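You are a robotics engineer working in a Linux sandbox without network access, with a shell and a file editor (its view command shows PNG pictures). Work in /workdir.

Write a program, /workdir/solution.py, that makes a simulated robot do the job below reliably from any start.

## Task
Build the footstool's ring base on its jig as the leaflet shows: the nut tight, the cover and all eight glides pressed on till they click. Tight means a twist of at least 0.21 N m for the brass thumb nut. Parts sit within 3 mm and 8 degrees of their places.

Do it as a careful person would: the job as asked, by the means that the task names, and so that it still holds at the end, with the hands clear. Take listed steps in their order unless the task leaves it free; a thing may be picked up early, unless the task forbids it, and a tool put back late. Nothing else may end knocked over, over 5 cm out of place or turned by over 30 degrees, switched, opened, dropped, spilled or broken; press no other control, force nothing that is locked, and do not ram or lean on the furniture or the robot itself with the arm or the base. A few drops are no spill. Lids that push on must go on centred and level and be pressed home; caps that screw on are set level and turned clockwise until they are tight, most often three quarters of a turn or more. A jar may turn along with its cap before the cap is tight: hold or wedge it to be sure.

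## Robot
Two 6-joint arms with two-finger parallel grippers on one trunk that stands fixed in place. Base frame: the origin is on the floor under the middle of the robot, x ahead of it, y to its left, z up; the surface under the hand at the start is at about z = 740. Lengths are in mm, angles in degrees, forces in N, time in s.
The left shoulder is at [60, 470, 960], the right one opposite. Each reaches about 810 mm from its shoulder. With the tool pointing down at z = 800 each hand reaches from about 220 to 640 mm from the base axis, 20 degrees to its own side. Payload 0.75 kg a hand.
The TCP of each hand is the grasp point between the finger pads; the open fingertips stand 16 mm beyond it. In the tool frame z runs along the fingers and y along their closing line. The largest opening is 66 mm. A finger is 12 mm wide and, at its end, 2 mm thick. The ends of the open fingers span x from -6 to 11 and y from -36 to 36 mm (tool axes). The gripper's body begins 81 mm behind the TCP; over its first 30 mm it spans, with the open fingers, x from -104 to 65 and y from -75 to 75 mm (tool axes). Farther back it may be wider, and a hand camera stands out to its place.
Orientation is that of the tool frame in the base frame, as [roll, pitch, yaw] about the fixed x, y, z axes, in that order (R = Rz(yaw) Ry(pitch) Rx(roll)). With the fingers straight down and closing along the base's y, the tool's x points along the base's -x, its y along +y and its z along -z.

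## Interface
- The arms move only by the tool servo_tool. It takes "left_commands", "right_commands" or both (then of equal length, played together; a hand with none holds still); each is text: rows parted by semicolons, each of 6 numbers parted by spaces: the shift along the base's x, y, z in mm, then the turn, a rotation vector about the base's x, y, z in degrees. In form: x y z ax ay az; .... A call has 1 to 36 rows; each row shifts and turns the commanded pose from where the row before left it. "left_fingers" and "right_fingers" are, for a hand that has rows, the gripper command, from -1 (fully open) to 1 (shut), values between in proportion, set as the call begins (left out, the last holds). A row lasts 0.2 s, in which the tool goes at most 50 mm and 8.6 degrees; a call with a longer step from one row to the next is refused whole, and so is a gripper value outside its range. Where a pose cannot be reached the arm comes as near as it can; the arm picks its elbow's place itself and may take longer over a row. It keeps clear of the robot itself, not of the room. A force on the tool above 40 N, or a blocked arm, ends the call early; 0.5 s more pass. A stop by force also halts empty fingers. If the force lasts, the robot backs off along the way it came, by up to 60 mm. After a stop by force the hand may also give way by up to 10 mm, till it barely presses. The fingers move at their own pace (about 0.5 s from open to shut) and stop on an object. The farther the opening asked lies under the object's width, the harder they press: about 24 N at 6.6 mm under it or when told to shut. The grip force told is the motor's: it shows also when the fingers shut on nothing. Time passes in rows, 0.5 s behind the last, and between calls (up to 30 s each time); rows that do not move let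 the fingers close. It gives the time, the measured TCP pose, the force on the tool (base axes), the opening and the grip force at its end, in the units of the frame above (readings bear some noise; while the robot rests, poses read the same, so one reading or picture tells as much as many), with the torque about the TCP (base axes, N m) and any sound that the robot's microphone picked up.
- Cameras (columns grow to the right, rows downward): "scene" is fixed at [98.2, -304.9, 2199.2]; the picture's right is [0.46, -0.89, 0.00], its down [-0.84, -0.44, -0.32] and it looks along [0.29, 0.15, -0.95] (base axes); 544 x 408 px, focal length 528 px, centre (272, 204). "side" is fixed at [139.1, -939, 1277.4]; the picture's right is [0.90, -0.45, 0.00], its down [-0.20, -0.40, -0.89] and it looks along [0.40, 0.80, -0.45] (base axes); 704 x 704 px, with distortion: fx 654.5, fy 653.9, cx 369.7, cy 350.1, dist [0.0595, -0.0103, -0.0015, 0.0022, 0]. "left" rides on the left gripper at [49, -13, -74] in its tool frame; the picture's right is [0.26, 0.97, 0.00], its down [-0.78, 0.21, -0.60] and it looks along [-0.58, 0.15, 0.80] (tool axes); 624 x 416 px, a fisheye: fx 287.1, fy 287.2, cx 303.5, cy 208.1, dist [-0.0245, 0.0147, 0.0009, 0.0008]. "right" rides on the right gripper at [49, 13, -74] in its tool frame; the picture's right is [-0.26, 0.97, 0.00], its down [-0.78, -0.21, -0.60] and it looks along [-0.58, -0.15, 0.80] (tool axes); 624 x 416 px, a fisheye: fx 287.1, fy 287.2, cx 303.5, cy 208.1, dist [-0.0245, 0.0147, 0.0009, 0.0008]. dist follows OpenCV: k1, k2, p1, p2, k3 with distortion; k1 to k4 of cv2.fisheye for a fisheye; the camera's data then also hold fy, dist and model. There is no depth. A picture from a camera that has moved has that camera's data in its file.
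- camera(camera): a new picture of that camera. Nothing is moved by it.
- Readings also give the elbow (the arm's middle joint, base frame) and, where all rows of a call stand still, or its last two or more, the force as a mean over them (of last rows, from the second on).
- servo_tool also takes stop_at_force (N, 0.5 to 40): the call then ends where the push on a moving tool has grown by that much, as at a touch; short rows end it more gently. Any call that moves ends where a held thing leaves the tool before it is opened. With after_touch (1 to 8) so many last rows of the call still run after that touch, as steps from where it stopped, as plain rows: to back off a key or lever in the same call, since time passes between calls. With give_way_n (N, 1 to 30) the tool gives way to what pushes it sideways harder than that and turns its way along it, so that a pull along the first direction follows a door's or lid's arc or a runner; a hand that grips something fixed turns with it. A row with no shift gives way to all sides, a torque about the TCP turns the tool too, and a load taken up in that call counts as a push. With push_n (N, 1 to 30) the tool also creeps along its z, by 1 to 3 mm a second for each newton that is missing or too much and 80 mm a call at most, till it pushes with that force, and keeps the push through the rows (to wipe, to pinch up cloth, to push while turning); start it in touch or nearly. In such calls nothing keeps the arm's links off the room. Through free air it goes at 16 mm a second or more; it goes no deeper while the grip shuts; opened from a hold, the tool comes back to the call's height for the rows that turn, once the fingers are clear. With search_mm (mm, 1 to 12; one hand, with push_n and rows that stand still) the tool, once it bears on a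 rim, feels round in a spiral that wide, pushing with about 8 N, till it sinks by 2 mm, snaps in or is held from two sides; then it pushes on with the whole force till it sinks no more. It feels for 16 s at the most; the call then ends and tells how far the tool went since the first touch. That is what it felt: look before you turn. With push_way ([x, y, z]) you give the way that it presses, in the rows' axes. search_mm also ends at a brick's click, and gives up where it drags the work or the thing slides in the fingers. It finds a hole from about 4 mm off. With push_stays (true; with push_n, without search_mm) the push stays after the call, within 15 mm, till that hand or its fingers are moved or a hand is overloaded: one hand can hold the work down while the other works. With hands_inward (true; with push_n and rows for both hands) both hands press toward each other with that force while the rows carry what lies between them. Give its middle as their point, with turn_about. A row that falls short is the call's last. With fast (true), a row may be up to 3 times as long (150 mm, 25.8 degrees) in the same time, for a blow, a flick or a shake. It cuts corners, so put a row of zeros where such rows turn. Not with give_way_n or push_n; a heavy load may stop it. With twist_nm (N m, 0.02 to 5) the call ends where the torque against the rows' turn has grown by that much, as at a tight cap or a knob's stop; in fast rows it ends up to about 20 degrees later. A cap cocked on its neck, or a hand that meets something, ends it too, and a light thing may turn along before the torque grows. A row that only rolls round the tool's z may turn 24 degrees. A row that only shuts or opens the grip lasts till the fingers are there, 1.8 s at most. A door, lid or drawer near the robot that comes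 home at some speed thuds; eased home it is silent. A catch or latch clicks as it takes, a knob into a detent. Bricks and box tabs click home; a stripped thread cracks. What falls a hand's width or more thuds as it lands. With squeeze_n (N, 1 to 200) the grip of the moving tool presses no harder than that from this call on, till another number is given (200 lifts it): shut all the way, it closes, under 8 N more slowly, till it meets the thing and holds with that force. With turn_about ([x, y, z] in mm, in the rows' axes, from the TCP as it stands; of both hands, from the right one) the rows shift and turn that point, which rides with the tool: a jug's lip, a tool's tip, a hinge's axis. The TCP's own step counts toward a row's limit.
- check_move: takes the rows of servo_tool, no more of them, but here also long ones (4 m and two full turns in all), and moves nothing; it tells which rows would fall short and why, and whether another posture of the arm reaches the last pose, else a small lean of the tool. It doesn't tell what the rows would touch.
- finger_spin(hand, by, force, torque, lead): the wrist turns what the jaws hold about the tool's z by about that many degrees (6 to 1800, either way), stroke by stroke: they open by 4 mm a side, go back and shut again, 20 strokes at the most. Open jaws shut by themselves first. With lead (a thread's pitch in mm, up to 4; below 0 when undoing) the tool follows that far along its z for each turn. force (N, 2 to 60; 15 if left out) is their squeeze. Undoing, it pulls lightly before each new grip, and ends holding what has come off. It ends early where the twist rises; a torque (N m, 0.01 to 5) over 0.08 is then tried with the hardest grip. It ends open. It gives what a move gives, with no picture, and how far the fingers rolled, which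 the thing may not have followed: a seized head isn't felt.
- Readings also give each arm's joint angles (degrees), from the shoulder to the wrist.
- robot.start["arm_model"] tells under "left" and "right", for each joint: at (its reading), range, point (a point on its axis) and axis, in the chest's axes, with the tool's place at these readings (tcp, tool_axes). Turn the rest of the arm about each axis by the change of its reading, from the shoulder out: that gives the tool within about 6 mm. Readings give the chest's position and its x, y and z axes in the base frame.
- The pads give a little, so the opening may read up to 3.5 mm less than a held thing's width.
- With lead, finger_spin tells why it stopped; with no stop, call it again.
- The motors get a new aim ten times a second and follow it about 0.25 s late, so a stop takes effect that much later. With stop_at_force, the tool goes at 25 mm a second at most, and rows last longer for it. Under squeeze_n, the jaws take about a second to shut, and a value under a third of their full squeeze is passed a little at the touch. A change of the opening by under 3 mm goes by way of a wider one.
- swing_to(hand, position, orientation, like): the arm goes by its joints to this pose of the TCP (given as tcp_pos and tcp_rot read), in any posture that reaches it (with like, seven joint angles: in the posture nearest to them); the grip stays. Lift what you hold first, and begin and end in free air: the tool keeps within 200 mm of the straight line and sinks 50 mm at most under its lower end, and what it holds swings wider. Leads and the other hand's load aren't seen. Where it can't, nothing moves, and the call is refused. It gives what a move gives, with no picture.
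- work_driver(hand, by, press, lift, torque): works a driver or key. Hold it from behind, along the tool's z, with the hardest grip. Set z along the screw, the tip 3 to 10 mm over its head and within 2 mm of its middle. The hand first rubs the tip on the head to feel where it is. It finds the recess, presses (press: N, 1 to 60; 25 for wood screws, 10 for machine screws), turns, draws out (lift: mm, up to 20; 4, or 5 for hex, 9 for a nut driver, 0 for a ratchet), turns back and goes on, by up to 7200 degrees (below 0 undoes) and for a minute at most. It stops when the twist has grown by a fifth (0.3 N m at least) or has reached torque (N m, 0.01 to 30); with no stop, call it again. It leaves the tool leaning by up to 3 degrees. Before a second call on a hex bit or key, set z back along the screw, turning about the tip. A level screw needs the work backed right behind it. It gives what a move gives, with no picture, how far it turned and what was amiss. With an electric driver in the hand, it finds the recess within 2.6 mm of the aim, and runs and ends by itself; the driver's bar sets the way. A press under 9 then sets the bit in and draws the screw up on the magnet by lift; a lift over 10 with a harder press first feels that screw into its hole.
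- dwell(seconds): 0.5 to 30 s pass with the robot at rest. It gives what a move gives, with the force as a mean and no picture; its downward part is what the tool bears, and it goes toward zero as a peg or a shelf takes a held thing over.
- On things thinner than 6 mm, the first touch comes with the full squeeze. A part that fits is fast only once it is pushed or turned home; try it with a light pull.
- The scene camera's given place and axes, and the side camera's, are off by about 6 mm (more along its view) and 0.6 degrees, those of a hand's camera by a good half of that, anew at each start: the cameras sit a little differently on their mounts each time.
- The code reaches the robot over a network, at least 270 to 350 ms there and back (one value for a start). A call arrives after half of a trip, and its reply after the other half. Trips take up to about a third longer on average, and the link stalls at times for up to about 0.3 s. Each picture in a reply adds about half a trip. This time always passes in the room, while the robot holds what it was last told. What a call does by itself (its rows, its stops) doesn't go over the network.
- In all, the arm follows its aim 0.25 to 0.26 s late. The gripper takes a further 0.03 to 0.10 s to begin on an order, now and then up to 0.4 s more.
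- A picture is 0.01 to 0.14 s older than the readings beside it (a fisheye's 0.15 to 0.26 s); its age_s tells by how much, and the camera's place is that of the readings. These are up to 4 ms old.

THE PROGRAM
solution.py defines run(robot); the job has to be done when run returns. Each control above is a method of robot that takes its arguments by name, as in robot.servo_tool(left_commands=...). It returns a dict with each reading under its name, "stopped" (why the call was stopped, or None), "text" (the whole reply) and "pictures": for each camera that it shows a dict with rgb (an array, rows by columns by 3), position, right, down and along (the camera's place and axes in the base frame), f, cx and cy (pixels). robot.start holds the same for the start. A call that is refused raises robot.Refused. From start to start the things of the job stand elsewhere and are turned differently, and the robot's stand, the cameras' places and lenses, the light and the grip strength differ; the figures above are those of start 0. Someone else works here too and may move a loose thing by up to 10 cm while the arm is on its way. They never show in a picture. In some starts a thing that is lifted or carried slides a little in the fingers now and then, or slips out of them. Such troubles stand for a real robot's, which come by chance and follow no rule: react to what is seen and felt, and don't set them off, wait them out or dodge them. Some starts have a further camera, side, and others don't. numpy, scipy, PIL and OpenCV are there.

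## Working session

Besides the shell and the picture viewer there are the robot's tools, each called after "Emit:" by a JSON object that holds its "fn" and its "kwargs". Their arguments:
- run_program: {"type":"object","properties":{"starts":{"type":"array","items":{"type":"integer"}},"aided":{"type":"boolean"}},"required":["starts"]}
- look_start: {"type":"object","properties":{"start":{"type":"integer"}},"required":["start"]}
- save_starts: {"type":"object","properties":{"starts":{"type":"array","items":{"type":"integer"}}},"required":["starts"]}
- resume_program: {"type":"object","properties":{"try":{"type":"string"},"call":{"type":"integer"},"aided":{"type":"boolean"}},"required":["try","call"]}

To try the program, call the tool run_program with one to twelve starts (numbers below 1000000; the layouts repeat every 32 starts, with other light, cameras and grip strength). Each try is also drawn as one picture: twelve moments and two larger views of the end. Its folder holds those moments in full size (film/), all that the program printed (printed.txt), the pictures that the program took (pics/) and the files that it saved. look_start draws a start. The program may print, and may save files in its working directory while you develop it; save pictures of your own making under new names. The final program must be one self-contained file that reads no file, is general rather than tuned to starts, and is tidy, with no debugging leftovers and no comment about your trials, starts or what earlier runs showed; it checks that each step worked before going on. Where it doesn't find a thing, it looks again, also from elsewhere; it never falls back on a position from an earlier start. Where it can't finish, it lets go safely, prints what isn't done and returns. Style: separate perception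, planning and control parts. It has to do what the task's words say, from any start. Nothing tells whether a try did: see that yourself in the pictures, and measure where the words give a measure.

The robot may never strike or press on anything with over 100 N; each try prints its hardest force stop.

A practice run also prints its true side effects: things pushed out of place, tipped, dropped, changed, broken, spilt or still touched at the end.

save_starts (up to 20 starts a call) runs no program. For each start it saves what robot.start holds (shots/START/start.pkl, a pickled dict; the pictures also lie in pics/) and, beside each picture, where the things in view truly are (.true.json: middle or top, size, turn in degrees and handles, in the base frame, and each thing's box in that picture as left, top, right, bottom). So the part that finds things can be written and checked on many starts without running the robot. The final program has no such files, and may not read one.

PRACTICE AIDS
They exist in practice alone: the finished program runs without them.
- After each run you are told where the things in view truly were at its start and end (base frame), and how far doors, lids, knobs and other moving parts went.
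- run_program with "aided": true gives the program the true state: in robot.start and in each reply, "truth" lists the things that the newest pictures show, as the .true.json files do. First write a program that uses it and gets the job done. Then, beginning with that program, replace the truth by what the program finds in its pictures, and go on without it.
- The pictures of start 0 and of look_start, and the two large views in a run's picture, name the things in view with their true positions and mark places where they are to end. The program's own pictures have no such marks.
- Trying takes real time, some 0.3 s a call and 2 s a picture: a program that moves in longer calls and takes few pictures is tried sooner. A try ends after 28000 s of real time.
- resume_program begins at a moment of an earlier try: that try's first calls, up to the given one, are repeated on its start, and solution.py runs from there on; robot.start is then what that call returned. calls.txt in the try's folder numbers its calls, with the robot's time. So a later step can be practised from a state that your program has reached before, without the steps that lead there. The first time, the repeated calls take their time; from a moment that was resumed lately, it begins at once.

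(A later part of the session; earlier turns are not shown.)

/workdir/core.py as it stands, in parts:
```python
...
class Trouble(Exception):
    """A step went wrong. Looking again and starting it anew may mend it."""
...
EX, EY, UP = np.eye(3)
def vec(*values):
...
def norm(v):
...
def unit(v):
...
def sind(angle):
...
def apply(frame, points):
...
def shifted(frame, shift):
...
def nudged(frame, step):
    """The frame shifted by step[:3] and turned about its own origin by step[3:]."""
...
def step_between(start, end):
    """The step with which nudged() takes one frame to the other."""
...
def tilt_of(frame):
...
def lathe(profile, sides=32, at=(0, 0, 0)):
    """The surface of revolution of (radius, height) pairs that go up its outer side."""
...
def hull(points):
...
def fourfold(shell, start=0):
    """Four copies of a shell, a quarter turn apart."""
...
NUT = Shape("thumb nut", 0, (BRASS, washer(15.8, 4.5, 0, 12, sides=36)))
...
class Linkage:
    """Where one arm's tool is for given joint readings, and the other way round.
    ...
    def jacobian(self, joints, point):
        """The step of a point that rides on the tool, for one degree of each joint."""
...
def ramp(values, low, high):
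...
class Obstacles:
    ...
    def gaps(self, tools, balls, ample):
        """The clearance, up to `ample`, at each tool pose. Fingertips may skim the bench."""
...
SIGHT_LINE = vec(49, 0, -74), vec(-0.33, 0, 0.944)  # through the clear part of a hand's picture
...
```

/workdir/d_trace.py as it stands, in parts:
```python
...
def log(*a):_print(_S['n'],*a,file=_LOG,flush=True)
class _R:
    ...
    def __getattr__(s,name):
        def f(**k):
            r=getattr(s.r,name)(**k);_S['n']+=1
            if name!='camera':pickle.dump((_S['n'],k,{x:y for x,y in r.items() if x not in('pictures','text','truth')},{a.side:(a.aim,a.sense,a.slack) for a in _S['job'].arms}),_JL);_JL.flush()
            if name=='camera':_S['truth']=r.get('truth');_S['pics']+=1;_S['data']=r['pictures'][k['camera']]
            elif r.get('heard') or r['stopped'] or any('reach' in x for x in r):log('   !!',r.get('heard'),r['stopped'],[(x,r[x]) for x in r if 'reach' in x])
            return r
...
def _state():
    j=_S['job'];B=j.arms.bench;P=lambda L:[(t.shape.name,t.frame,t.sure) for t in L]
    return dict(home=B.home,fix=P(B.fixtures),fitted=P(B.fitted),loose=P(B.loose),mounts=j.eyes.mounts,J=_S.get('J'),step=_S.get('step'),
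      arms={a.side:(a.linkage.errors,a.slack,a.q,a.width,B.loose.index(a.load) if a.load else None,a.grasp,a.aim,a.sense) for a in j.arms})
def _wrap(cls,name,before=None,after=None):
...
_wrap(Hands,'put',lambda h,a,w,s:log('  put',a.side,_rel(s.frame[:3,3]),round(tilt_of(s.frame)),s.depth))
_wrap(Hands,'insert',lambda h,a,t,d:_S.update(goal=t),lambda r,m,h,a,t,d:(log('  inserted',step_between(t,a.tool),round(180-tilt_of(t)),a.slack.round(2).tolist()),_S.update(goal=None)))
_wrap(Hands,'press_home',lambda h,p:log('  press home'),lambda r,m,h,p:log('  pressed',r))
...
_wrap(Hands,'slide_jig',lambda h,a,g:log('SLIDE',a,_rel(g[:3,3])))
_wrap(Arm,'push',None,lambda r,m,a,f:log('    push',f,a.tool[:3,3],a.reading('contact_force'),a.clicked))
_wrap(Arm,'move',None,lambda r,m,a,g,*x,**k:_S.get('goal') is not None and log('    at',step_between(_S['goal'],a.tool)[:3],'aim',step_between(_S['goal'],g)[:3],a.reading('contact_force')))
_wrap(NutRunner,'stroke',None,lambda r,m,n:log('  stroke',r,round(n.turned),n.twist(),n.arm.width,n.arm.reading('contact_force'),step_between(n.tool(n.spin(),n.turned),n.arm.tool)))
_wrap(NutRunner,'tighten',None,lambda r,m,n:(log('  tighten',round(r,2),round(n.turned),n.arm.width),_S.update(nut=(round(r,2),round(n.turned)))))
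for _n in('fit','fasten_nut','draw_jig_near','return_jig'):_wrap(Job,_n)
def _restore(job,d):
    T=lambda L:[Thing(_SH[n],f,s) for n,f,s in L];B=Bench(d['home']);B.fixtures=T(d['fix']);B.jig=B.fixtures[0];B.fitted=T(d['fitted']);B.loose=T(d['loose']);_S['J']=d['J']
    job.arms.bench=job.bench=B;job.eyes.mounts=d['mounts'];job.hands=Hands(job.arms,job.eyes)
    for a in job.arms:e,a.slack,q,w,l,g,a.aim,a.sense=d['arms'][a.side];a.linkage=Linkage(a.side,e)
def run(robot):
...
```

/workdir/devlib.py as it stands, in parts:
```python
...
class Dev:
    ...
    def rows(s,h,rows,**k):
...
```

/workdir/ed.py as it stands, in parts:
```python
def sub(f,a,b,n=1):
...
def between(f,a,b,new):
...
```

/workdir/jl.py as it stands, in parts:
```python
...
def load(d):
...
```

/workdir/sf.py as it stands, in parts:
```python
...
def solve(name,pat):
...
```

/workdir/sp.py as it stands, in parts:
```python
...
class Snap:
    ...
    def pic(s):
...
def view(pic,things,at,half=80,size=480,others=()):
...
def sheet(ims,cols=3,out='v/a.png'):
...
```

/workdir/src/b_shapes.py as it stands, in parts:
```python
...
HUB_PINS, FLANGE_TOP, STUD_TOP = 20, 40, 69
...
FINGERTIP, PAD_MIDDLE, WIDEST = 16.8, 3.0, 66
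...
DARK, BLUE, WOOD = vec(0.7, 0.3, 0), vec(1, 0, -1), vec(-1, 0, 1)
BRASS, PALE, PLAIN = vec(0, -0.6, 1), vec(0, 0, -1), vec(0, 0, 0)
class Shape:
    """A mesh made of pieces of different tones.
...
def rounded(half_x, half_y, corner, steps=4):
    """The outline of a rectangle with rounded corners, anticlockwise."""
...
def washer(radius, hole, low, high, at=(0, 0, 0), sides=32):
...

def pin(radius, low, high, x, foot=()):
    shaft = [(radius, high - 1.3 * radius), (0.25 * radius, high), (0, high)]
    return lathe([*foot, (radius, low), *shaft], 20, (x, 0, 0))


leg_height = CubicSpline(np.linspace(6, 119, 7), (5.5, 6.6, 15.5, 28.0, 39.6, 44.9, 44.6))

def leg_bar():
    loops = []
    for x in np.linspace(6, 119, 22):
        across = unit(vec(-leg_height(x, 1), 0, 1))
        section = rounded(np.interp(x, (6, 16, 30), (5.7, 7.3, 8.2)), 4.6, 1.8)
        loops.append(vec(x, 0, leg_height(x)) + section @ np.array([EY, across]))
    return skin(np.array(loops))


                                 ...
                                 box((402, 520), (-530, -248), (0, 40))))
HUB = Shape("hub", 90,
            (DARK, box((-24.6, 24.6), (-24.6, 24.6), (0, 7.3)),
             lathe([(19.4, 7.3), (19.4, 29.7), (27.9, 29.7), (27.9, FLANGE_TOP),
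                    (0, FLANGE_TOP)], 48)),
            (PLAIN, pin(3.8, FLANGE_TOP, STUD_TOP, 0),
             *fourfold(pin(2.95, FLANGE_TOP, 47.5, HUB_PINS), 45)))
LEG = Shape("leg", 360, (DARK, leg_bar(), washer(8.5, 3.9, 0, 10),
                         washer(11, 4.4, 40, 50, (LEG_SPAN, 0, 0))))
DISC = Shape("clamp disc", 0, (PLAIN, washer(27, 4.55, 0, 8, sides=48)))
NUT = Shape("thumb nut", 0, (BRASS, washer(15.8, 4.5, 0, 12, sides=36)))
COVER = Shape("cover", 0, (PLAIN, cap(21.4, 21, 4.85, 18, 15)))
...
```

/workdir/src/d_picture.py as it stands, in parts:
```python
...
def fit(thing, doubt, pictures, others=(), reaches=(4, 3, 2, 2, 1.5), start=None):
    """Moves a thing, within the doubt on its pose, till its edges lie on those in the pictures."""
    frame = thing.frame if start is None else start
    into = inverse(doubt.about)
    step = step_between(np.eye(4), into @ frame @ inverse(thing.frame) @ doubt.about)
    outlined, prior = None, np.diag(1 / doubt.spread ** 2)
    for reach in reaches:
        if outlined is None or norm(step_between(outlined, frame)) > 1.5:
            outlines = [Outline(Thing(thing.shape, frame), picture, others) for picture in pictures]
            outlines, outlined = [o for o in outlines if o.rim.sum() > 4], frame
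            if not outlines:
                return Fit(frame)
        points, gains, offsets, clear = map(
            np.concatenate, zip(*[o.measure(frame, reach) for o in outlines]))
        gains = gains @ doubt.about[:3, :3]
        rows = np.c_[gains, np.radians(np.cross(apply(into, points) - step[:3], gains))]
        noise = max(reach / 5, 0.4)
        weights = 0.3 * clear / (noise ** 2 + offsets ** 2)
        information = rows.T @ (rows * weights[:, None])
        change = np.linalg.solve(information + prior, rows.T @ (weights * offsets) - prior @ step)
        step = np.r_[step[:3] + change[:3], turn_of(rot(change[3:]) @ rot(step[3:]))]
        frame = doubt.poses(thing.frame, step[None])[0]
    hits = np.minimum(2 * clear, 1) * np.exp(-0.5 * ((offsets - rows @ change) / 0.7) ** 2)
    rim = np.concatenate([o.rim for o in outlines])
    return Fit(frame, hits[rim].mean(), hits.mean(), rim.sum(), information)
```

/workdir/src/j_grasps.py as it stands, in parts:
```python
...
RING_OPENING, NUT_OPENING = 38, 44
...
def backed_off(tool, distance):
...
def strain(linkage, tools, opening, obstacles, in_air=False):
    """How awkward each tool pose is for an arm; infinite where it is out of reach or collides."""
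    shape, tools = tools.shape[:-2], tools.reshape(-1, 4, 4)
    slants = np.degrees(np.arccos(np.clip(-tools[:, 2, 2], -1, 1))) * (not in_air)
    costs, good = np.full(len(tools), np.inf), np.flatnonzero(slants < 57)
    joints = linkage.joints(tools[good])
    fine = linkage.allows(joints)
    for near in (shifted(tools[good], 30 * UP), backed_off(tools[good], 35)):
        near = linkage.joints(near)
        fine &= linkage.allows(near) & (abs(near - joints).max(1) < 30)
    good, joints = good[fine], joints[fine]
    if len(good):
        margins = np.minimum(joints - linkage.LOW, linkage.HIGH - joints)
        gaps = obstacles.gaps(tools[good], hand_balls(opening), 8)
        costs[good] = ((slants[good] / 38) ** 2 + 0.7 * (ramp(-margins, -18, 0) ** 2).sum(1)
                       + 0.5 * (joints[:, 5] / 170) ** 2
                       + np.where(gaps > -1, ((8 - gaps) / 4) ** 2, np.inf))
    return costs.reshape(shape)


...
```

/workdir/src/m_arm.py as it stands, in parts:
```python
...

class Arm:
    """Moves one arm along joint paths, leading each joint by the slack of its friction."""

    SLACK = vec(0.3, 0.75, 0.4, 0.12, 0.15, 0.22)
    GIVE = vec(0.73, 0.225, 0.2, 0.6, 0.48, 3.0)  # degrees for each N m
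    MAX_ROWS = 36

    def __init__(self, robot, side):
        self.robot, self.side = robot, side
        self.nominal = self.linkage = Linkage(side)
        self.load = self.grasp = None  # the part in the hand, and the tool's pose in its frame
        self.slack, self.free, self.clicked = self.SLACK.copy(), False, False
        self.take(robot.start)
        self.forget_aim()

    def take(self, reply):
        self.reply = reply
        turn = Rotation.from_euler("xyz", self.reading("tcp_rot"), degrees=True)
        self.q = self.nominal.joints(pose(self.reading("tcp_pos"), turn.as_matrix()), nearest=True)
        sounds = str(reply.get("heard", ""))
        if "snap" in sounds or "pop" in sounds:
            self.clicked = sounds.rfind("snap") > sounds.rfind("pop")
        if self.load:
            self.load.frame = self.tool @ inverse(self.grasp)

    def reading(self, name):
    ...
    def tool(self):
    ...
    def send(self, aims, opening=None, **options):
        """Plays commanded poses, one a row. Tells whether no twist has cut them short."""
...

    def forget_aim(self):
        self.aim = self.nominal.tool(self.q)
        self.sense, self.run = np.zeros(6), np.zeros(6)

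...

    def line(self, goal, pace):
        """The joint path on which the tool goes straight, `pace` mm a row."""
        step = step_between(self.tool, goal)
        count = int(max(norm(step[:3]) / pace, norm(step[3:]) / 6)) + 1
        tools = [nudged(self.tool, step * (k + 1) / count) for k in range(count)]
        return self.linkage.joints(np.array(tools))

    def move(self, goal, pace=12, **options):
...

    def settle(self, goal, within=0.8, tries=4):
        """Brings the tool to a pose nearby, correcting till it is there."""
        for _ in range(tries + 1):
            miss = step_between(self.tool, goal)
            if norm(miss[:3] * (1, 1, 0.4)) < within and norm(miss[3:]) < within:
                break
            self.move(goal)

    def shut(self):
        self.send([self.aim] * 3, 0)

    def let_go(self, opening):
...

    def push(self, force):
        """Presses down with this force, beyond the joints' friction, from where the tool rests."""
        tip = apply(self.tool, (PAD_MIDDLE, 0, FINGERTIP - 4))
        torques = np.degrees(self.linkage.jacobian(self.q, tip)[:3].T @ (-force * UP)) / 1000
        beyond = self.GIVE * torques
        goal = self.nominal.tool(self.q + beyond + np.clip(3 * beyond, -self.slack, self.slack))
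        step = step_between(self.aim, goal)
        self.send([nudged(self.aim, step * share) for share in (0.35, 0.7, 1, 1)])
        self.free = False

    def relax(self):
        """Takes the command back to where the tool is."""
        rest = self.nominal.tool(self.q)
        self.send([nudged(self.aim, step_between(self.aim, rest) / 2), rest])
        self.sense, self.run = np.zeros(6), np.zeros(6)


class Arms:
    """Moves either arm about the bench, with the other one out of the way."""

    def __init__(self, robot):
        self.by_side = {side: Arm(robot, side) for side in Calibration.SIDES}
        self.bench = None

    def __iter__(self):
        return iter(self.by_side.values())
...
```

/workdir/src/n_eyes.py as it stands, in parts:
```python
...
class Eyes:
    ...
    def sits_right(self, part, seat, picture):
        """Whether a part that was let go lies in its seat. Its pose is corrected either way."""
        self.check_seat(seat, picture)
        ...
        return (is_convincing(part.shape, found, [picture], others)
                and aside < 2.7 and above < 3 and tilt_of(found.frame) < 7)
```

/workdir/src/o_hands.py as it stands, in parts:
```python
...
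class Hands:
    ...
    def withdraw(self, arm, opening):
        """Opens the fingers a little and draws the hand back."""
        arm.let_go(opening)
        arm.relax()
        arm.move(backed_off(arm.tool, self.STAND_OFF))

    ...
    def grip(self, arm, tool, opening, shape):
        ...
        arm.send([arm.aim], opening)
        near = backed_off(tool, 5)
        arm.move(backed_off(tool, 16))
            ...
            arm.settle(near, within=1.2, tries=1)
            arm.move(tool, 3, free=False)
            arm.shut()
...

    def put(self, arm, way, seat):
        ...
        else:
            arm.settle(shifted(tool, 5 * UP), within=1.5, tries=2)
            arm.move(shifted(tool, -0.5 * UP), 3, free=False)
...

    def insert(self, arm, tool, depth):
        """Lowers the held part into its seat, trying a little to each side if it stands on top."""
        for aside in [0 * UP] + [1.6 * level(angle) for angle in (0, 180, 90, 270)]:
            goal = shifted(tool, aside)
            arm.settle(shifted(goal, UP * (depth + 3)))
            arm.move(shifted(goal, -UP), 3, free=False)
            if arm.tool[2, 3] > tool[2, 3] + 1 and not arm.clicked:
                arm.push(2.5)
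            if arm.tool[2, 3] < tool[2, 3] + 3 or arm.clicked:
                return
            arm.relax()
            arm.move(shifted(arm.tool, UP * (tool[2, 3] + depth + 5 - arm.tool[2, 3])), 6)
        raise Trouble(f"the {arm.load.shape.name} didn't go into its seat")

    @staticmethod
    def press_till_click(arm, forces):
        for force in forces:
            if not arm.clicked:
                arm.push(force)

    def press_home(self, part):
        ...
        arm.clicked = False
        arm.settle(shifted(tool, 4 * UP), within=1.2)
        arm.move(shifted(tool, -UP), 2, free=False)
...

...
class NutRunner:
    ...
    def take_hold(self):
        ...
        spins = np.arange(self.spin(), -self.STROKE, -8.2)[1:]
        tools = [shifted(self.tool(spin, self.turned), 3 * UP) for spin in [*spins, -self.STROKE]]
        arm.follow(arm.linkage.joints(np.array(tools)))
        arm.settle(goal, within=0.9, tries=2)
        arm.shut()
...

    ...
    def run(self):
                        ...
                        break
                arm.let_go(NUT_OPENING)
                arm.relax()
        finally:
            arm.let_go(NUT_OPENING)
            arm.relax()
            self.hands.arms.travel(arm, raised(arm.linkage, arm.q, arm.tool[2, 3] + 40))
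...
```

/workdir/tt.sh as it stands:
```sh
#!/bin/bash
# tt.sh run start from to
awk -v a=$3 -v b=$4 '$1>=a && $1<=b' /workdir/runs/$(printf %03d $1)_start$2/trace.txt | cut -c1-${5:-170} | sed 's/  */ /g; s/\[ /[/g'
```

```bash
cd /workdir && python3 - <<'E'
from ed import *
between('b_shapes.py','HUB = Shape("hub"','LEG = Shape','''HUB = Shape("hub", 90,
            (DARK, hull([(x, y, z) for half, z in ((22.5, 0), (25, 1.65), (25, 6.6))
                         for x, y in rounded(half, half, 1.7, 2)]),
             lathe([(20.1, 6.6), (20.1, 28.8), (27.85, 28.8), (27.85, 39.7), (0, 39.7)], 48)),
            (PLAIN, lathe([(3.95, 39.7), (3.95, STUD_TOP - 1), (2.9, STUD_TOP), (0, STUD_TOP)], 20),
             *fourfold(pin(3.05, 39.7, 48.4, HUB_PINS, point=2.7), 45)))
''')
sub('b_shapes.py','''def pin(radius, low, high, x, foot=()):
    shaft = [(radius, high - 1.3 * radius),''','''def pin(radius, low, high, x, foot=(), point=4.5):
    shaft = [(radius, high - point),''')
sub('b_shapes.py','(5.5, 6.6, 15.5, 28.0, 39.6, 44.9, 44.6)','(5.5, 6.3, 15.3, 27.8, 39.7, 45.4, 44.8)')
sub('b_shapes.py','(5.7, 7.3, 8.2)), 4.6, 1.8)','(5.95, 7.05, 8.45)), 4.3, 2.1)')
sub('b_shapes.py','''washer(8.5, 3.9, 0, 10),
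                         washer(11, 4.4, 40, 50,''','''washer(8.35, 3.75, 0, 10),
                         washer(10.85, 4.35, 39.8, 50.2,''')
sub('b_shapes.py','(BRASS, washer(15.8, 4.5, 0, 12, sides=36))','''(BRASS, lathe(
    [(4.4, 0), (13.5, 0), (15.66, 0.9), (15.66, 11.95), (4.4, 11.95), (4.4, 0)], 36))''')
sub('d_picture.py','''        information = rows.T @ (rows * weights[:, None])
        change = np.linalg.solve(information + prior, rows.T @ (weights * offsets) - prior @ step)
''','''        weighted = rows.T * weights
        rim = np.concatenate([o.rim for o in outlines])
        swell = weights * rim  # blur may shift the whole rim in or out by a part of a pixel
        weighted -= np.outer(rows.T @ swell, swell) / (swell.sum() + 1 / 0.35 ** 2)
        information = weighted @ rows
        change = np.linalg.solve(information + prior, weighted @ offsets - prior @ step)
''')
sub('d_picture.py','''    rim = np.concatenate([o.rim for o in outlines])
    return Fit''','''    return Fit''')
between('m_arm.py','class Arm:','    def take(','''class Arm:
    """Moves one arm along joint paths, leading each joint by its sag and its friction's slack."""

    GIVE = vec(0.73, 0.225, 0.2, 0.6, 0.48, 3.0)  # degrees for each N m
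    SAG = vec(0, 2.7, 1.9, 4.3, 2.7, 3.2)  # degrees for each metre of the hand's lever
    SLACK = vec(0.25, 0.02, 0.16, 0.08, 0.05, 0.26)  # degrees, without load
    LOAD_SLACK = vec(0, 0.53, 0.37, 0.2, 0.7, 0)  # more, for each degree of sag
    MAX_ROWS = 36

    def __init__(self, robot, side):
        self.robot, self.side = robot, side
        self.nominal = self.linkage = Linkage(side)
        self.load = self.grasp = None  # the part in the hand, and the tool's pose in its frame
        self.clicked = False
        self.take(robot.start)
        self.forget_aim()

''')
between('m_arm.py','    def forget_aim','    def line(','''    def levers(self, joints, point):
        """Each joint's torque for a newton upward at a point of the tool."""
        point = apply(self.nominal.tool(joints), point)
        return np.degrees(self.nominal.jacobian(joints, point)[2]) / 1000

    def command(self, joints, sense=0):
        """The command under which the joints, each turning in its sense, come to these angles."""
        sag = self.SAG * self.levers(joints, (8, 0, -95))
        return joints + sag + sense * (self.SLACK + self.LOAD_SLACK * abs(sag))

    def forget_aim(self):
        self.aim = self.nominal.tool(self.command(self.q))

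    def follow(self, path, free=True, **options):
        """Runs along a joint path and eases to a halt; `free` says that it ends in free air."""
        if not np.isfinite(path).all():
            raise Trouble(f"the {self.side} arm doesn't reach that far")
        *path, end = [self.q] + list(path)
        while abs(end - path[-1]) @ self.linkage.SWEEP > 8:
            path.append(end + 0.35 * (path[-1] - end))
        aims, rest, sense = [], self.q, np.zeros(6)
        for joints in path[1:] + [end, end]:
            moves = abs(joints - rest) * self.linkage.SWEEP > 0.45
            sense = np.where(moves, np.sign(joints - rest), sense)
            rest = np.where(moves, joints, rest)
            aims.append(self.nominal.tool(self.command(rest, sense)))
        done = self.send(aims, **options)
        if done and free:
            self.aim = self.nominal.tool(self.command(rest, sense) + 0.75 * (self.q - rest))
        return done

''')
between('m_arm.py','    def settle','    def shut(','''    def line_up(self, goal, back, gaps, within=1.2):
        """Comes up to a pose in stages, `gaps` mm off in the direction `back`, and onto its line."""
        for gap in gaps:
            self.move(shifted(goal, gap * back))
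        for _ in range(3):
            miss = (self.tool - goal)[:3, 3]
            if norm(np.cross(miss, back)) < within:
                break
            self.move(shifted(goal, np.clip(miss @ back, gaps[-1] - 1, gaps[-1] + 1) * back))

''')
between('m_arm.py','    def push','class Arms','''    def push(self, force):
        """Presses down with this force, beyond the joints' friction, from where the tool rests."""
        beyond = -force * self.GIVE * self.levers(self.q, (PAD_MIDDLE, 0, FINGERTIP - 4))
        command = self.command(self.q, np.clip(8 * beyond, -1, 1)) + beyond
        step = step_between(self.aim, self.nominal.tool(command))
        self.send([nudged(self.aim, step * share) for share in (0.35, 0.7, 1, 1)])

    def feel_for_hole(self):
        """Lets the robot slide the held part round on a rim till it sinks."""
        start = self.command(self.q)
        self.send([self.aim] * 2, push_n=4, push_way=[0, 0, -1], search_mm=5)
        self.forget_aim()

    def relax(self):
        """Takes the command back to where the tool is."""
        rest = self.nominal.tool(self.command(self.q))
        self.send([nudged(self.aim, step_between(self.aim, rest) / 2), rest])


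''')
between('o_hands.py','        near = backed_off(tool, 5)','            arm.move(tool, 3, free=False)','''        arm.line_up(tool, -tool[:3, 2], (20, 13), within=1.8)
        arm.move(backed_off(tool, 6), 5)
        if norm(step_between(arm.tool, backed_off(tool, 6))[:3]) < 5:
''')
sub('o_hands.py','arm.settle(shifted(tool, 5 * UP), within=1.5, tries=2)','arm.line_up(tool, UP, (10, 5), within=3)')
between('o_hands.py','    def insert','    @staticmethod','''    def insert(self, arm, tool, depth):
        """Lowers the held part into its seat, feeling for it if the part stands on top."""
        def height():
            return 0 if arm.clicked else arm.tool[2, 3] - tool[2, 3]

        arm.line_up(tool, UP, depth + vec(12, 7, 3))
        arm.move(shifted(tool, -UP), 3, free=False)
        if height() > 1:
            arm.push(2.5)
        if height() > min(3, depth / 2):
            arm.feel_for_hole()
            arm.move(shifted(arm.tool, -UP * (height() + 1)), 3, free=False)
            arm.push(2.5)
        if height() > 3:
            arm.move(shifted(arm.tool, UP * (depth + 8 - height())), 6)
            raise Trouble(f"the {arm.load.shape.name} didn't go into its seat")

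''')
sub('o_hands.py','arm.settle(shifted(tool, 4 * UP), within=1.2)','arm.line_up(tool, UP, (12, 5), within=1.5)')
sub('o_hands.py','''        tools = [shifted(self.tool(spin, self.turned), 3 * UP) for''','''        tools = [shifted(self.tool(spin, self.turned), 7 * UP) for''')
sub('o_hands.py','arm.settle(goal, within=0.9, tries=2)','arm.line_up(goal, UP, (3, 0), within=1.4)')
sub('o_hands.py','''        arm.let_go(opening)
        arm.relax()
        arm.move(backed''','''        arm.let_go(opening)
        arm.move(backed''')
sub('o_hands.py','''                arm.let_go(NUT_OPENING)
                arm.relax()
        finally:
            arm.let_go(NUT_OPENING)
            arm.relax()''','''                arm.let_go(NUT_OPENING)
        finally:
            arm.let_go(NUT_OPENING)''')
sub('j_grasps.py','''        costs[good] = ((slants[good] / 38) ** 2 + 0.7 * (ramp(-margins, -18, 0) ** 2).sum(1)
                       + 0.5 * (joints[:, 5] / 170) ** 2
''','''        steepness = tools[good, 2, :3] @ unit(SIGHT_LINE[0] - FINGERTIP * UP)
        costs[good] = ((slants[good] / 44) ** 2 + 2.4 * (1 - steepness) * (not in_air)
                       + 0.7 * (ramp(-margins, -18, 0) ** 2).sum(1) + 0.5 * (joints[:, 5] / 170) ** 2
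                       + np.minimum(0.07 / sind((joints[:, 2] - linkage.CRANK) / 2) ** 2, 2.2)
''')
sub('n_eyes.py','aside < 2.7 and above < 3 and','aside < 2.7 and above < 4 and')
s=open('d_trace.py').read()
s=s.replace("(a.aim,a.sense,a.slack)","(a.aim,0,0)").replace("a.linkage.errors,a.slack,","a.linkage.errors,0,").replace("a.grasp,a.aim,a.sense)","a.grasp,a.aim,0)").replace(",a.slack.round(2).tolist()","").replace("e,a.slack,q,w,l,g,a.aim,a.sense=","e,_,q,w,l,g,a.aim,_=")
s=s.replace("round(180-tilt_of(t))),_S.update(goal=None)","round(180-tilt_of(t)),a.q.round()),_S.update(goal=None)")
s=s.replace("_wrap(Arm,'push'","_wrap(Arm,'feel_for_hole',lambda a:a.tool,lambda r,m,a:(log('    felt',step_between(m,a.tool),{k:v for k,v in a.reply.items() if not k.startswith(('left_','right_','chest','pic','text','truth'))}),_S['tr'].append(f\"{_S['n']}:felt\")))\n_wrap(Arm,'push'")
s=s.replace("_S.update(nut=(round(r,2)","_S.update(nut=(round(float(r),2)")
open('d_trace.py','w').write(s)
E
grep -n "settle\|\.slack\|\.sense" src/*.py d_trace.py; python3 build.py d_trace.py
```

```text
(no output)
```

Emit:
{"fn": "run_program", "kwargs": {"starts": [9,3,16,27], "aided": true}}

```text
start 9: the program ran to its end; ended at 1007 s after 452 calls; force stops 0; side effects: none; picture: runs/023_start9/film.png
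truly, at the start (base frame, mm): stool leg middle [460.0, 397.0, 782.0], turned -97.0 degrees; stool leg middle [335.0, 388.0, 755.0], turned 166.0 degrees; stool leg middle [613.0, 377.0, 752.0], turned -153.0 degrees; stool leg middle [524.0, 376.0, 782.0], turned -88.0 degrees; stool hub middle [484.0, -174.0, 783.0], turned -100.0 degrees; clamp disc middle [547.0, -281.0, 759.0], turned -90.0 degrees; brass thumb nut middle [449.0, -370.0, 746.0], turned -132.0 degrees; hub cover middle [303.0, -332.0, 756.0], turned -131.0 degrees; ring glide middle [330.0, -131.0, 756.0], turned 110.0 degrees; ring glide middle [618.0, -175.0, 747.0], turned -162.0 degrees; ring glide middle [410.0, -136.0, 756.0], turned 97.0 degrees; ring glide middle [395.0, -423.0, 747.0], turned -34.0 degrees; ring glide middle [443.0, -257.0, 756.0], turned -77.0 degrees; ring glide middle [632.0, -265.0, 747.0], turned -156.0 degrees; ring glide middle [337.0, -203.0, 756.0], turned -13.0 degrees; ring glide middle [271.0, -173.0, 747.0], turned 175.0 degrees
truly, at the end (base frame, mm): stool leg middle [405.0, 134.0, 820.0], turned 135.0 degrees; stool leg middle [404.0, 14.0, 820.0], turned -135.0 degrees; stool leg middle [523.0, 15.0, 820.0], turned -45.0 degrees; stool leg middle [524.0, 134.0, 820.0], turned 46.0 degrees; stool hub middle [464.0, 74.0, 789.0], turned -92.0 degrees; clamp disc middle [465.0, 74.0, 809.0], turned -98.0 degrees; brass thumb nut middle [464.0, 74.0, 819.0], turned 142.0 degrees; hub cover middle [464.0, 74.0, 824.0], turned 97.0 degrees; ring glide middle [362.0, -28.0, 853.0], turned -36.0 degrees; ring glide middle [460.0, -280.0, 756.0], turned 40.0 degrees; ring glide middle [567.0, -28.0, 853.0], turned 90.0 degrees; ring glide middle [392.0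, -183.0, 756.0], turned 29.0 degrees; ring glide middle [361.0, 177.0, 853.0], turned -99.0 degrees; ring glide middle [632.0, -265.0, 747.0], turned -156.0 degrees; ring glide middle [464.0, -71.0, 853.0], turned -111.0 degrees; ring glide middle [319.0, 74.0, 853.0], turned 9.0 degrees
GAVE UP at 15 452 calls 64 pics 57 cpu (0.31, 2216) ['428:the right arm was stopped: right hand out of reach, approached as ', '433:the right arm was stopped: right hand out of reach, approached as ', '447:the right arm was stopped: right hand out of reach, approached as ']

start 3: the program ran to its end; ended at 731 s after 300 calls; force stops 0; side effects: none; picture: runs/023_start3/film.png
truly, at the start (base frame, mm): stool leg middle [342.0, 377.0, 782.0], turned -91.0 degrees; stool leg middle [547.0, 406.0, 764.0], turned -86.0 degrees; stool leg middle [462.0, 375.0, 782.0], turned -91.0 degrees; stool leg middle [553.0, 269.0, 749.0], turned -180.0 degrees; stool hub middle [476.0, -299.0, 783.0], turned -96.0 degrees; clamp disc middle [547.0, -281.0, 759.0], turned -90.0 degrees; brass thumb nut middle [407.0, -200.0, 755.0], turned 162.0 degrees; hub cover middle [279.0, -147.0, 750.0], turned 157.0 degrees; ring glide middle [673.0, -335.0, 747.0], turned -129.0 degrees; ring glide middle [442.0, -131.0, 756.0], turned 93.0 degrees; ring glide middle [279.0, -269.0, 747.0], turned -29.0 degrees; ring glide middle [706.0, -200.0, 747.0], turned 172.0 degrees; ring glide middle [410.0, -313.0, 756.0], turned -28.0 degrees; ring glide middle [473.0, -210.0, 756.0], turned 3.0 degrees; ring glide middle [630.0, -143.0, 747.0], turned 113.0 degrees; ring glide middle [418.0, -399.0, 747.0], turned 87.0 degrees
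truly, at the end (base frame, mm): stool leg middle [405.0, 134.0, 820.0], turned 135.0 degrees; stool leg middle [524.0, 133.0, 820.0], turned 45.0 degrees; stool leg middle [405.0, 15.0, 820.0], turned -135.0 degrees; stool leg middle [523.0, 14.0, 820.0], turned -45.0 degrees; stool hub middle [464.0, 74.0, 789.0], turned -2.0 degrees; clamp disc middle [464.0, 75.0, 809.0], turned -12.0 degrees; brass thumb nut middle [464.0, 74.0, 819.0], turned 78.0 degrees; hub cover middle [279.0, -147.0, 750.0], turned 157.0 degrees; ring glide middle [673.0, -335.0, 747.0], turned -129.0 degrees; ring glide middle [442.0, -131.0, 756.0], turned 93.0 degrees; ring glide middle [279.0, -269.0, 747.0], turned -29.0 degrees; ring glide middle [706.0, -200.0, 747.0], turned 172.0 degrees; ring glide middle [410.0, -313.0, 756.0], turned -28.0 degrees; ring glide middle [473.0, -210.0, 756.0], turned 3.0 degrees; ring glide middle [630.0, -143.0, 747.0], turned 113.0 degrees; ring glide middle [418.0, -399.0, 747.0], turned 87.0 degrees
GAVE UP at 9 300 calls 58 pics 53 cpu (0.27, 2162) ['157:the clamp disc slipped out of the fingers', "163:a clamp disc isn't where it was", '283:the left arm was stopped: left hand out of reach, approached as fa', '292:the right arm was stopped: right hand out of reach, approached as ', '299:the right arm was stopped: right hand out of reach, approached as ']

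start 16: the program ran to its end; ended at 303 s after 108 calls; force stops 0; side effects: none; picture: runs/023_start16/film.png
truly, at the start (base frame, mm): stool leg middle [288.0, 441.0, 749.0], turned 70.0 degrees; stool leg middle [382.0, 463.0, 753.0], turned -97.0 degrees; stool leg middle [611.0, 336.0, 749.0], turned -80.0 degrees; stool leg middle [529.0, 373.0, 782.0], turned -90.0 degrees; stool hub middle [547.0, -181.0, 783.0], turned -90.0 degrees; clamp disc middle [547.0, -281.0, 759.0], turned -90.0 degrees; brass thumb nut middle [272.0, -295.0, 746.0], turned 134.0 degrees; hub cover middle [463.0, -315.0, 759.0], turned -94.0 degrees; ring glide middle [472.0, -170.0, 756.0], turned -162.0 degrees; ring glide middle [275.0, -169.0, 747.0], turned 34.0 degrees; ring glide middle [450.0, -422.0, 747.0], turned 82.0 degrees; ring glide middle [626.0, -369.0, 747.0], turned -117.0 degrees; ring glide middle [299.0, -125.0, 752.0], turned -135.0 degrees; ring glide middle [365.0, -289.0, 756.0], turned -156.0 degrees; ring glide middle [418.0, -136.0, 756.0], turned 65.0 degrees; ring glide middle [685.0, -227.0, 747.0], turned 73.0 degrees
truly, at the end (base frame, mm): stool leg middle [288.0, 441.0, 749.0], turned 70.0 degrees; stool leg middle [382.0, 463.0, 753.0], turned -97.0 degrees; stool leg middle [611.0, 336.0, 749.0], turned -80.0 degrees; stool leg middle [529.0, 373.0, 782.0], turned -90.0 degrees; stool hub middle [390.0, 66.0, 780.0], turned -178.0 degrees; clamp disc middle [547.0, -281.0, 759.0], turned -90.0 degrees; brass thumb nut middle [272.0, -295.0, 746.0], turned 134.0 degrees; hub cover middle [463.0, -315.0, 759.0], turned -94.0 degrees; ring glide middle [472.0, -170.0, 756.0], turned -162.0 degrees;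 ring glide middle [275.0, -169.0, 747.0], turned 34.0 degrees; ring glide middle [450.0, -422.0, 747.0], turned 82.0 degrees; ring glide middle [626.0, -369.0, 747.0], turned -117.0 degrees; ring glide middle [299.0, -125.0, 752.0], turned -135.0 degrees; ring glide middle [365.0, -289.0, 756.0], turned -156.0 degrees; ring glide middle [418.0, -136.0, 756.0], turned 65.0 degrees; ring glide middle [685.0, -227.0, 747.0], turned 73.0 degrees
GAVE UP at 2 108 calls 47 pics 129 cpu None ['57:the hub slipped out of the fingers', "70:a hub isn't where it was", '107:no loose hub was found']

start 27: the program ran to its end; ended at 403 s after 189 calls; force stops 0; side effects: none; picture: runs/023_start27/film.png
truly, at the start (base frame, mm): stool leg middle [298.0, 435.0, 750.0], turned 69.0 degrees; stool leg middle [403.0, 381.0, 782.0], turned -90.0 degrees; stool leg middle [469.0, 472.0, 760.0], turned 78.0 degrees; stool leg middle [604.0, 382.0, 749.0], turned 94.0 degrees; stool hub middle [547.0, -181.0, 783.0], turned -90.0 degrees; clamp disc middle [547.0, -281.0, 759.0], turned -90.0 degrees; brass thumb nut middle [483.0, -262.0, 755.0], turned 56.0 degrees; hub cover middle [313.0, -190.0, 759.0], turned -1.0 degrees; ring glide middle [417.0, -326.0, 756.0], turned 13.0 degrees; ring glide middle [503.0, -379.0, 747.0], turned 99.0 degrees; ring glide middle [264.0, -95.0, 747.0], turned -113.0 degrees; ring glide middle [369.0, -392.0, 747.0], turned 175.0 degrees; ring glide middle [483.0, -127.0, 756.0], turned -54.0 degrees; ring glide middle [276.0, -250.0, 747.0], turned -127.0 degrees; ring glide middle [655.0, -276.0, 747.0], turned -159.0 degrees; ring glide middle [642.0, -188.0, 747.0], turned -41.0 degrees
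truly, at the end (base frame, mm): stool leg middle [405.0, 14.0, 820.0], turned -135.0 degrees; stool leg middle [405.0, 133.0, 820.0], turned 135.0 degrees; stool leg middle [522.0, 133.0, 820.0], turned 45.0 degrees; stool leg middle [524.0, 14.0, 820.0], turned -44.0 degrees; stool hub middle [464.0, 74.0, 789.0], turned 0.0 degrees; clamp disc middle [463.0, 74.0, 809.0], turned 31.0 degrees; brass thumb nut middle [483.0, -262.0, 755.0], turned 56.0 degrees; hub cover middle [313.0, -190.0, 759.0], turned -1.0 degrees; ring glide middle [417.0, -326.0, 756.0], turned 13.0 degrees; ring glide middle [503.0, -379.0, 747.0], turned 99.0 degrees; ring glide middle [264.0, -95.0, 747.0], turned -113.0 degrees; ring glide middle [369.0, -392.0, 747.0], turned 175.0 degrees; ring glide middle [483.0, -127.0, 756.0], turned -54.0 degrees; ring glide middle [276.0, -250.0, 747.0], turned -127.0 degrees; ring glide middle [655.0, -276.0, 747.0], turned -159.0 degrees; ring glide middle [642.0, -188.0, 747.0], turned -41.0 degrees
GAVE UP at 8 189 calls 49 pics 48 cpu None ["172:a thumb nut doesn't lie as it did", "180:a thumb nut doesn't lie as it did", "188:a thumb nut doesn't lie as it did"]
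```

```bash
cd /workdir && ./tt.sh 23 9 419 428 260; ./tt.sh 23 3 278 293 260; ./tt.sh 23 16 40 90; ./tt.sh 23 27 169 180; python3 jl.py 23 3 280 283
```

```text
422 gripped 20.8 33.4 [-0.5 -1.1 -0.1 -0.2 0.3 -0.1]
423 put right [-192. -144. 0.] 0 0
425 track glide 0.86 0.78 n44 [0.2 -0.1 -0.4 -0.2 1.6 -0.3]
425 in hand | true [-191. -144. 23.] t2 y142.0 err [-0.4 0.6 0.9] tilt 2
428 !! None None [('right hand out of reach, approached as far as the arm can', "row 3 (row 3: the arm would meet the robot's body; short by 3.0 mm and 1.0 degrees)")]
428 TROUBLE move the right arm was stopped: right hand out of reach, approached as far as the arm can
428 CARRY glide [-192.3 -143. 13.9] 0 False
428 put right [-192. -144. 0.] 0 0
278 tighten 0.27 2162 30.2
281 track jig 0.69 0.70 n460 [0.3 -0.3 -1.1 0. 0.1 0. ]
281 track thumb nut 0.82 0.82 n97 [-0.5 0. 0.1 -2. -1.4 0.2]
281 sits True [0.4 0.1 2.4] | true [0. 0. 79.] t0 y78.0 err [0.5 -0.2 -1.3] tilt 2
281 STEP 9 the cover pressed on
281 CARRY cover [-185.3 -221.5 9.9] 2 True
283 !! None None [('left hand out of reach, approached as far as the arm can', "row 8 (row 8: the arm would meet the robot's body; short by 12.0 mm and 0.0 degrees)")]
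283 TROUBLE carry the left arm was stopped: left hand out of reach, approached as far as the arm can
283 CARRY cover [-185.3 -221.5 9.9] 2 False
291 identify cover 3 0.81 0.79 n246 [-185.2 -221. 10.2] 2
291 inspected | true [-185. -221. 10.] t0 y157.0 err [-0.2 -0. 0.7] tilt 2
292 !! None None [('right hand out of reach, approached as far as the arm can', "row 13 (row 13: the arm would meet the robot's body; short by 4.0 mm and 2.0 degrees)")]
292 TROUBLE carry the right arm was stopped: right hand out of reach, approached as far as the arm can
292 CARRY cover [-185.2 -221. 10.7] 2 False
40 bearings [462.8 77.8 740. ] 5 [('hub', 82, -255, 43, 0, 0), ('gli', -165, -199, 10, 30, 1), ('gli', -189, -243, 7, 4, 1), ('gli', 162, -443, 7, 5, 1), ('gli', -13, -4
40 STEP 1 bringing the jig within reach
40 STEP 2 the hub into its nest
40 CARRY hub [82.7 -255.1 43.8] 0 False
46 identify hub 3 0.73 0.68 n325 [83.4 -255. 43.2] 0
46 inspected | true [83. -255. 43.] t0 y-90.0 err [0.4 -0. 0.2] tilt 0
48 track hub 0.81 0.75 n130 [-0.2 -0.6 -0.2 0.1 0.5 -0. ]
48 confirmed | true [83. -255. 43.] t0 y-90.0 err [0.1 -0.6 -0. ] tilt 0
48 grip right hub 27 66 [41. 45. 78. -35. 46. -100.]
54 gripped 55.3 30.8 [-0.1 0.4 -0.8 0. 0. -0.1]
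55 put right [0. 0. 14.7] 0 11
57 !! None stopped in row 9 (right hand): the held thing left the tool; the commanded pose is now the measured one []
57 TROUBLE put the hub slipped out of the fingers
57 CARRY hub [1. -0.9 76.4] 0 False
64 identify hub 3 0.28 0.28 n311 [-5.8 8.1 54.1] 16
70 identify hub 5 0.39 0.38 n497 [-73.5 -7.9 37.6] 41
70 identify hub 5 0.38 0.41 n179 [72.6 266.3 34.6] 93
70 identify hub 1 0.46 0.57 n33 [-114.7 436.2 29.5] 130
70 identify hub 5 0.27 0.29 n398 [128.1 215.7 22.9] 33
70 TROUBLE inspect a hub isn't where it was
70 SEARCH
170 track jig 0.81 0.80 n416 [-0.3 -0.2 -0.3 -0. 0.2 0.1]
170 track clamp disc 0.84 0.85 n94 [-0.8 -0.1 0.8 -0.7 -0.1 -0.1]
170 sits True [0.8 0.8 0.8] | true [-1. 0. 69.] t0 y31.0 err [0.3 0.3 0.2] tilt 1
170 STEP 8 the nut onto the stud and tight
170 CARRY thumb nut [19.4 -336.3 14.1] 1 True
172 track thumb nut 0.67 0.70 n95 [-1. 0.8 0.1 0.5 1.4 -0.3]
172 TROUBLE confirm a thumb nut doesn't lie as it did
172 CARRY thumb nut [19.4 -336.3 14.1] 1 False
178 identify thumb nut 3 0.84 0.82 n289 [18.3 -336.1 15.1] 1
178 inspected | true [19. -336. 15.] t0 y56.0 err [-0.7 -0.1 0.1] tilt 1
180 track thumb nut 0.71 0.72 n95 [0. 0.3 -0.7 0.2 0.9 -0.7]
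180 TROUBLE confirm a thumb nut doesn't lie as it did
180 CARRY thumb nut [18.3 -336.1 15.1] 1 False
280 l 5 dc [ 0.01 -3.26 -3.47 -0.03  5.91] dq [ 0.06 -1.73 -3.62 -0.10  5.80] lag [-0.04 -1.57  0.25  0.03 -0.30] q [ 53  43] 
282 l 36 dc [ 29.14 -11.10  15.38 -19.21 -30.32] dq [ 29.08  -9.06  10.82 -19.59 -26.08] lag [ 0.02 -3.60  4.81  0.41 -4.53] q [ 44  54] 
283 l 11 dc [  3.70  13.25   6.76  -9.48 -18.94] dq [  3.55   7.50   9.42  -8.63 -18.48] lag [ 0.17  2.15  2.15 -0.44 -5.00] q [ 51  63] !
```

```bash
cd /workdir && cat > t.py <<'E'
from sp import *
ims=[]
s=Snap(23,27,172);p=[t for t in s.B.loose if t.shape is NUT][0];ims.append(view(s.pic,[],p.middle,260));rgb=s.pic.rgb;s.pic.rgb=(s.pic.maps*255).astype(np.uint8);ims.append(view(s.pic,[],p.middle,260))
for n in(66,68):
    s=Snap(23,16,n);c=apply(s.B.home,(-74,-8,40));ims.append(view(s.pic,[],c,110))
print([t for t in s.truth if 'hub' in t['name']])
s.pic.rgb=(s.pic.maps*255).astype(np.uint8);ims.append(view(s.pic,[],c,110))
im=cv2.imread('start0/pics/000_side.png')[...,::-1];ims.append(cv2.resize(im,(480,480)))
sheet(ims)
E
python3 t.py
```

```text
[{'name': 'stool hub', 'centre': [390.0, 66.0, 780.0], 'size': [56.0, 56.0, 69.0], 'yaw': -178.0, 'tilt': 130, 'foot_top_z': [731.0, 828.0]}, {'name': 'hub cover', 'centre': [463.0, -315.0, 759.0], 'size': [43.0, 43.0, 21.0], 'yaw': -94.0, 'tilt': 0, 'foot_top_z': [749.0, 770.0]}]
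```

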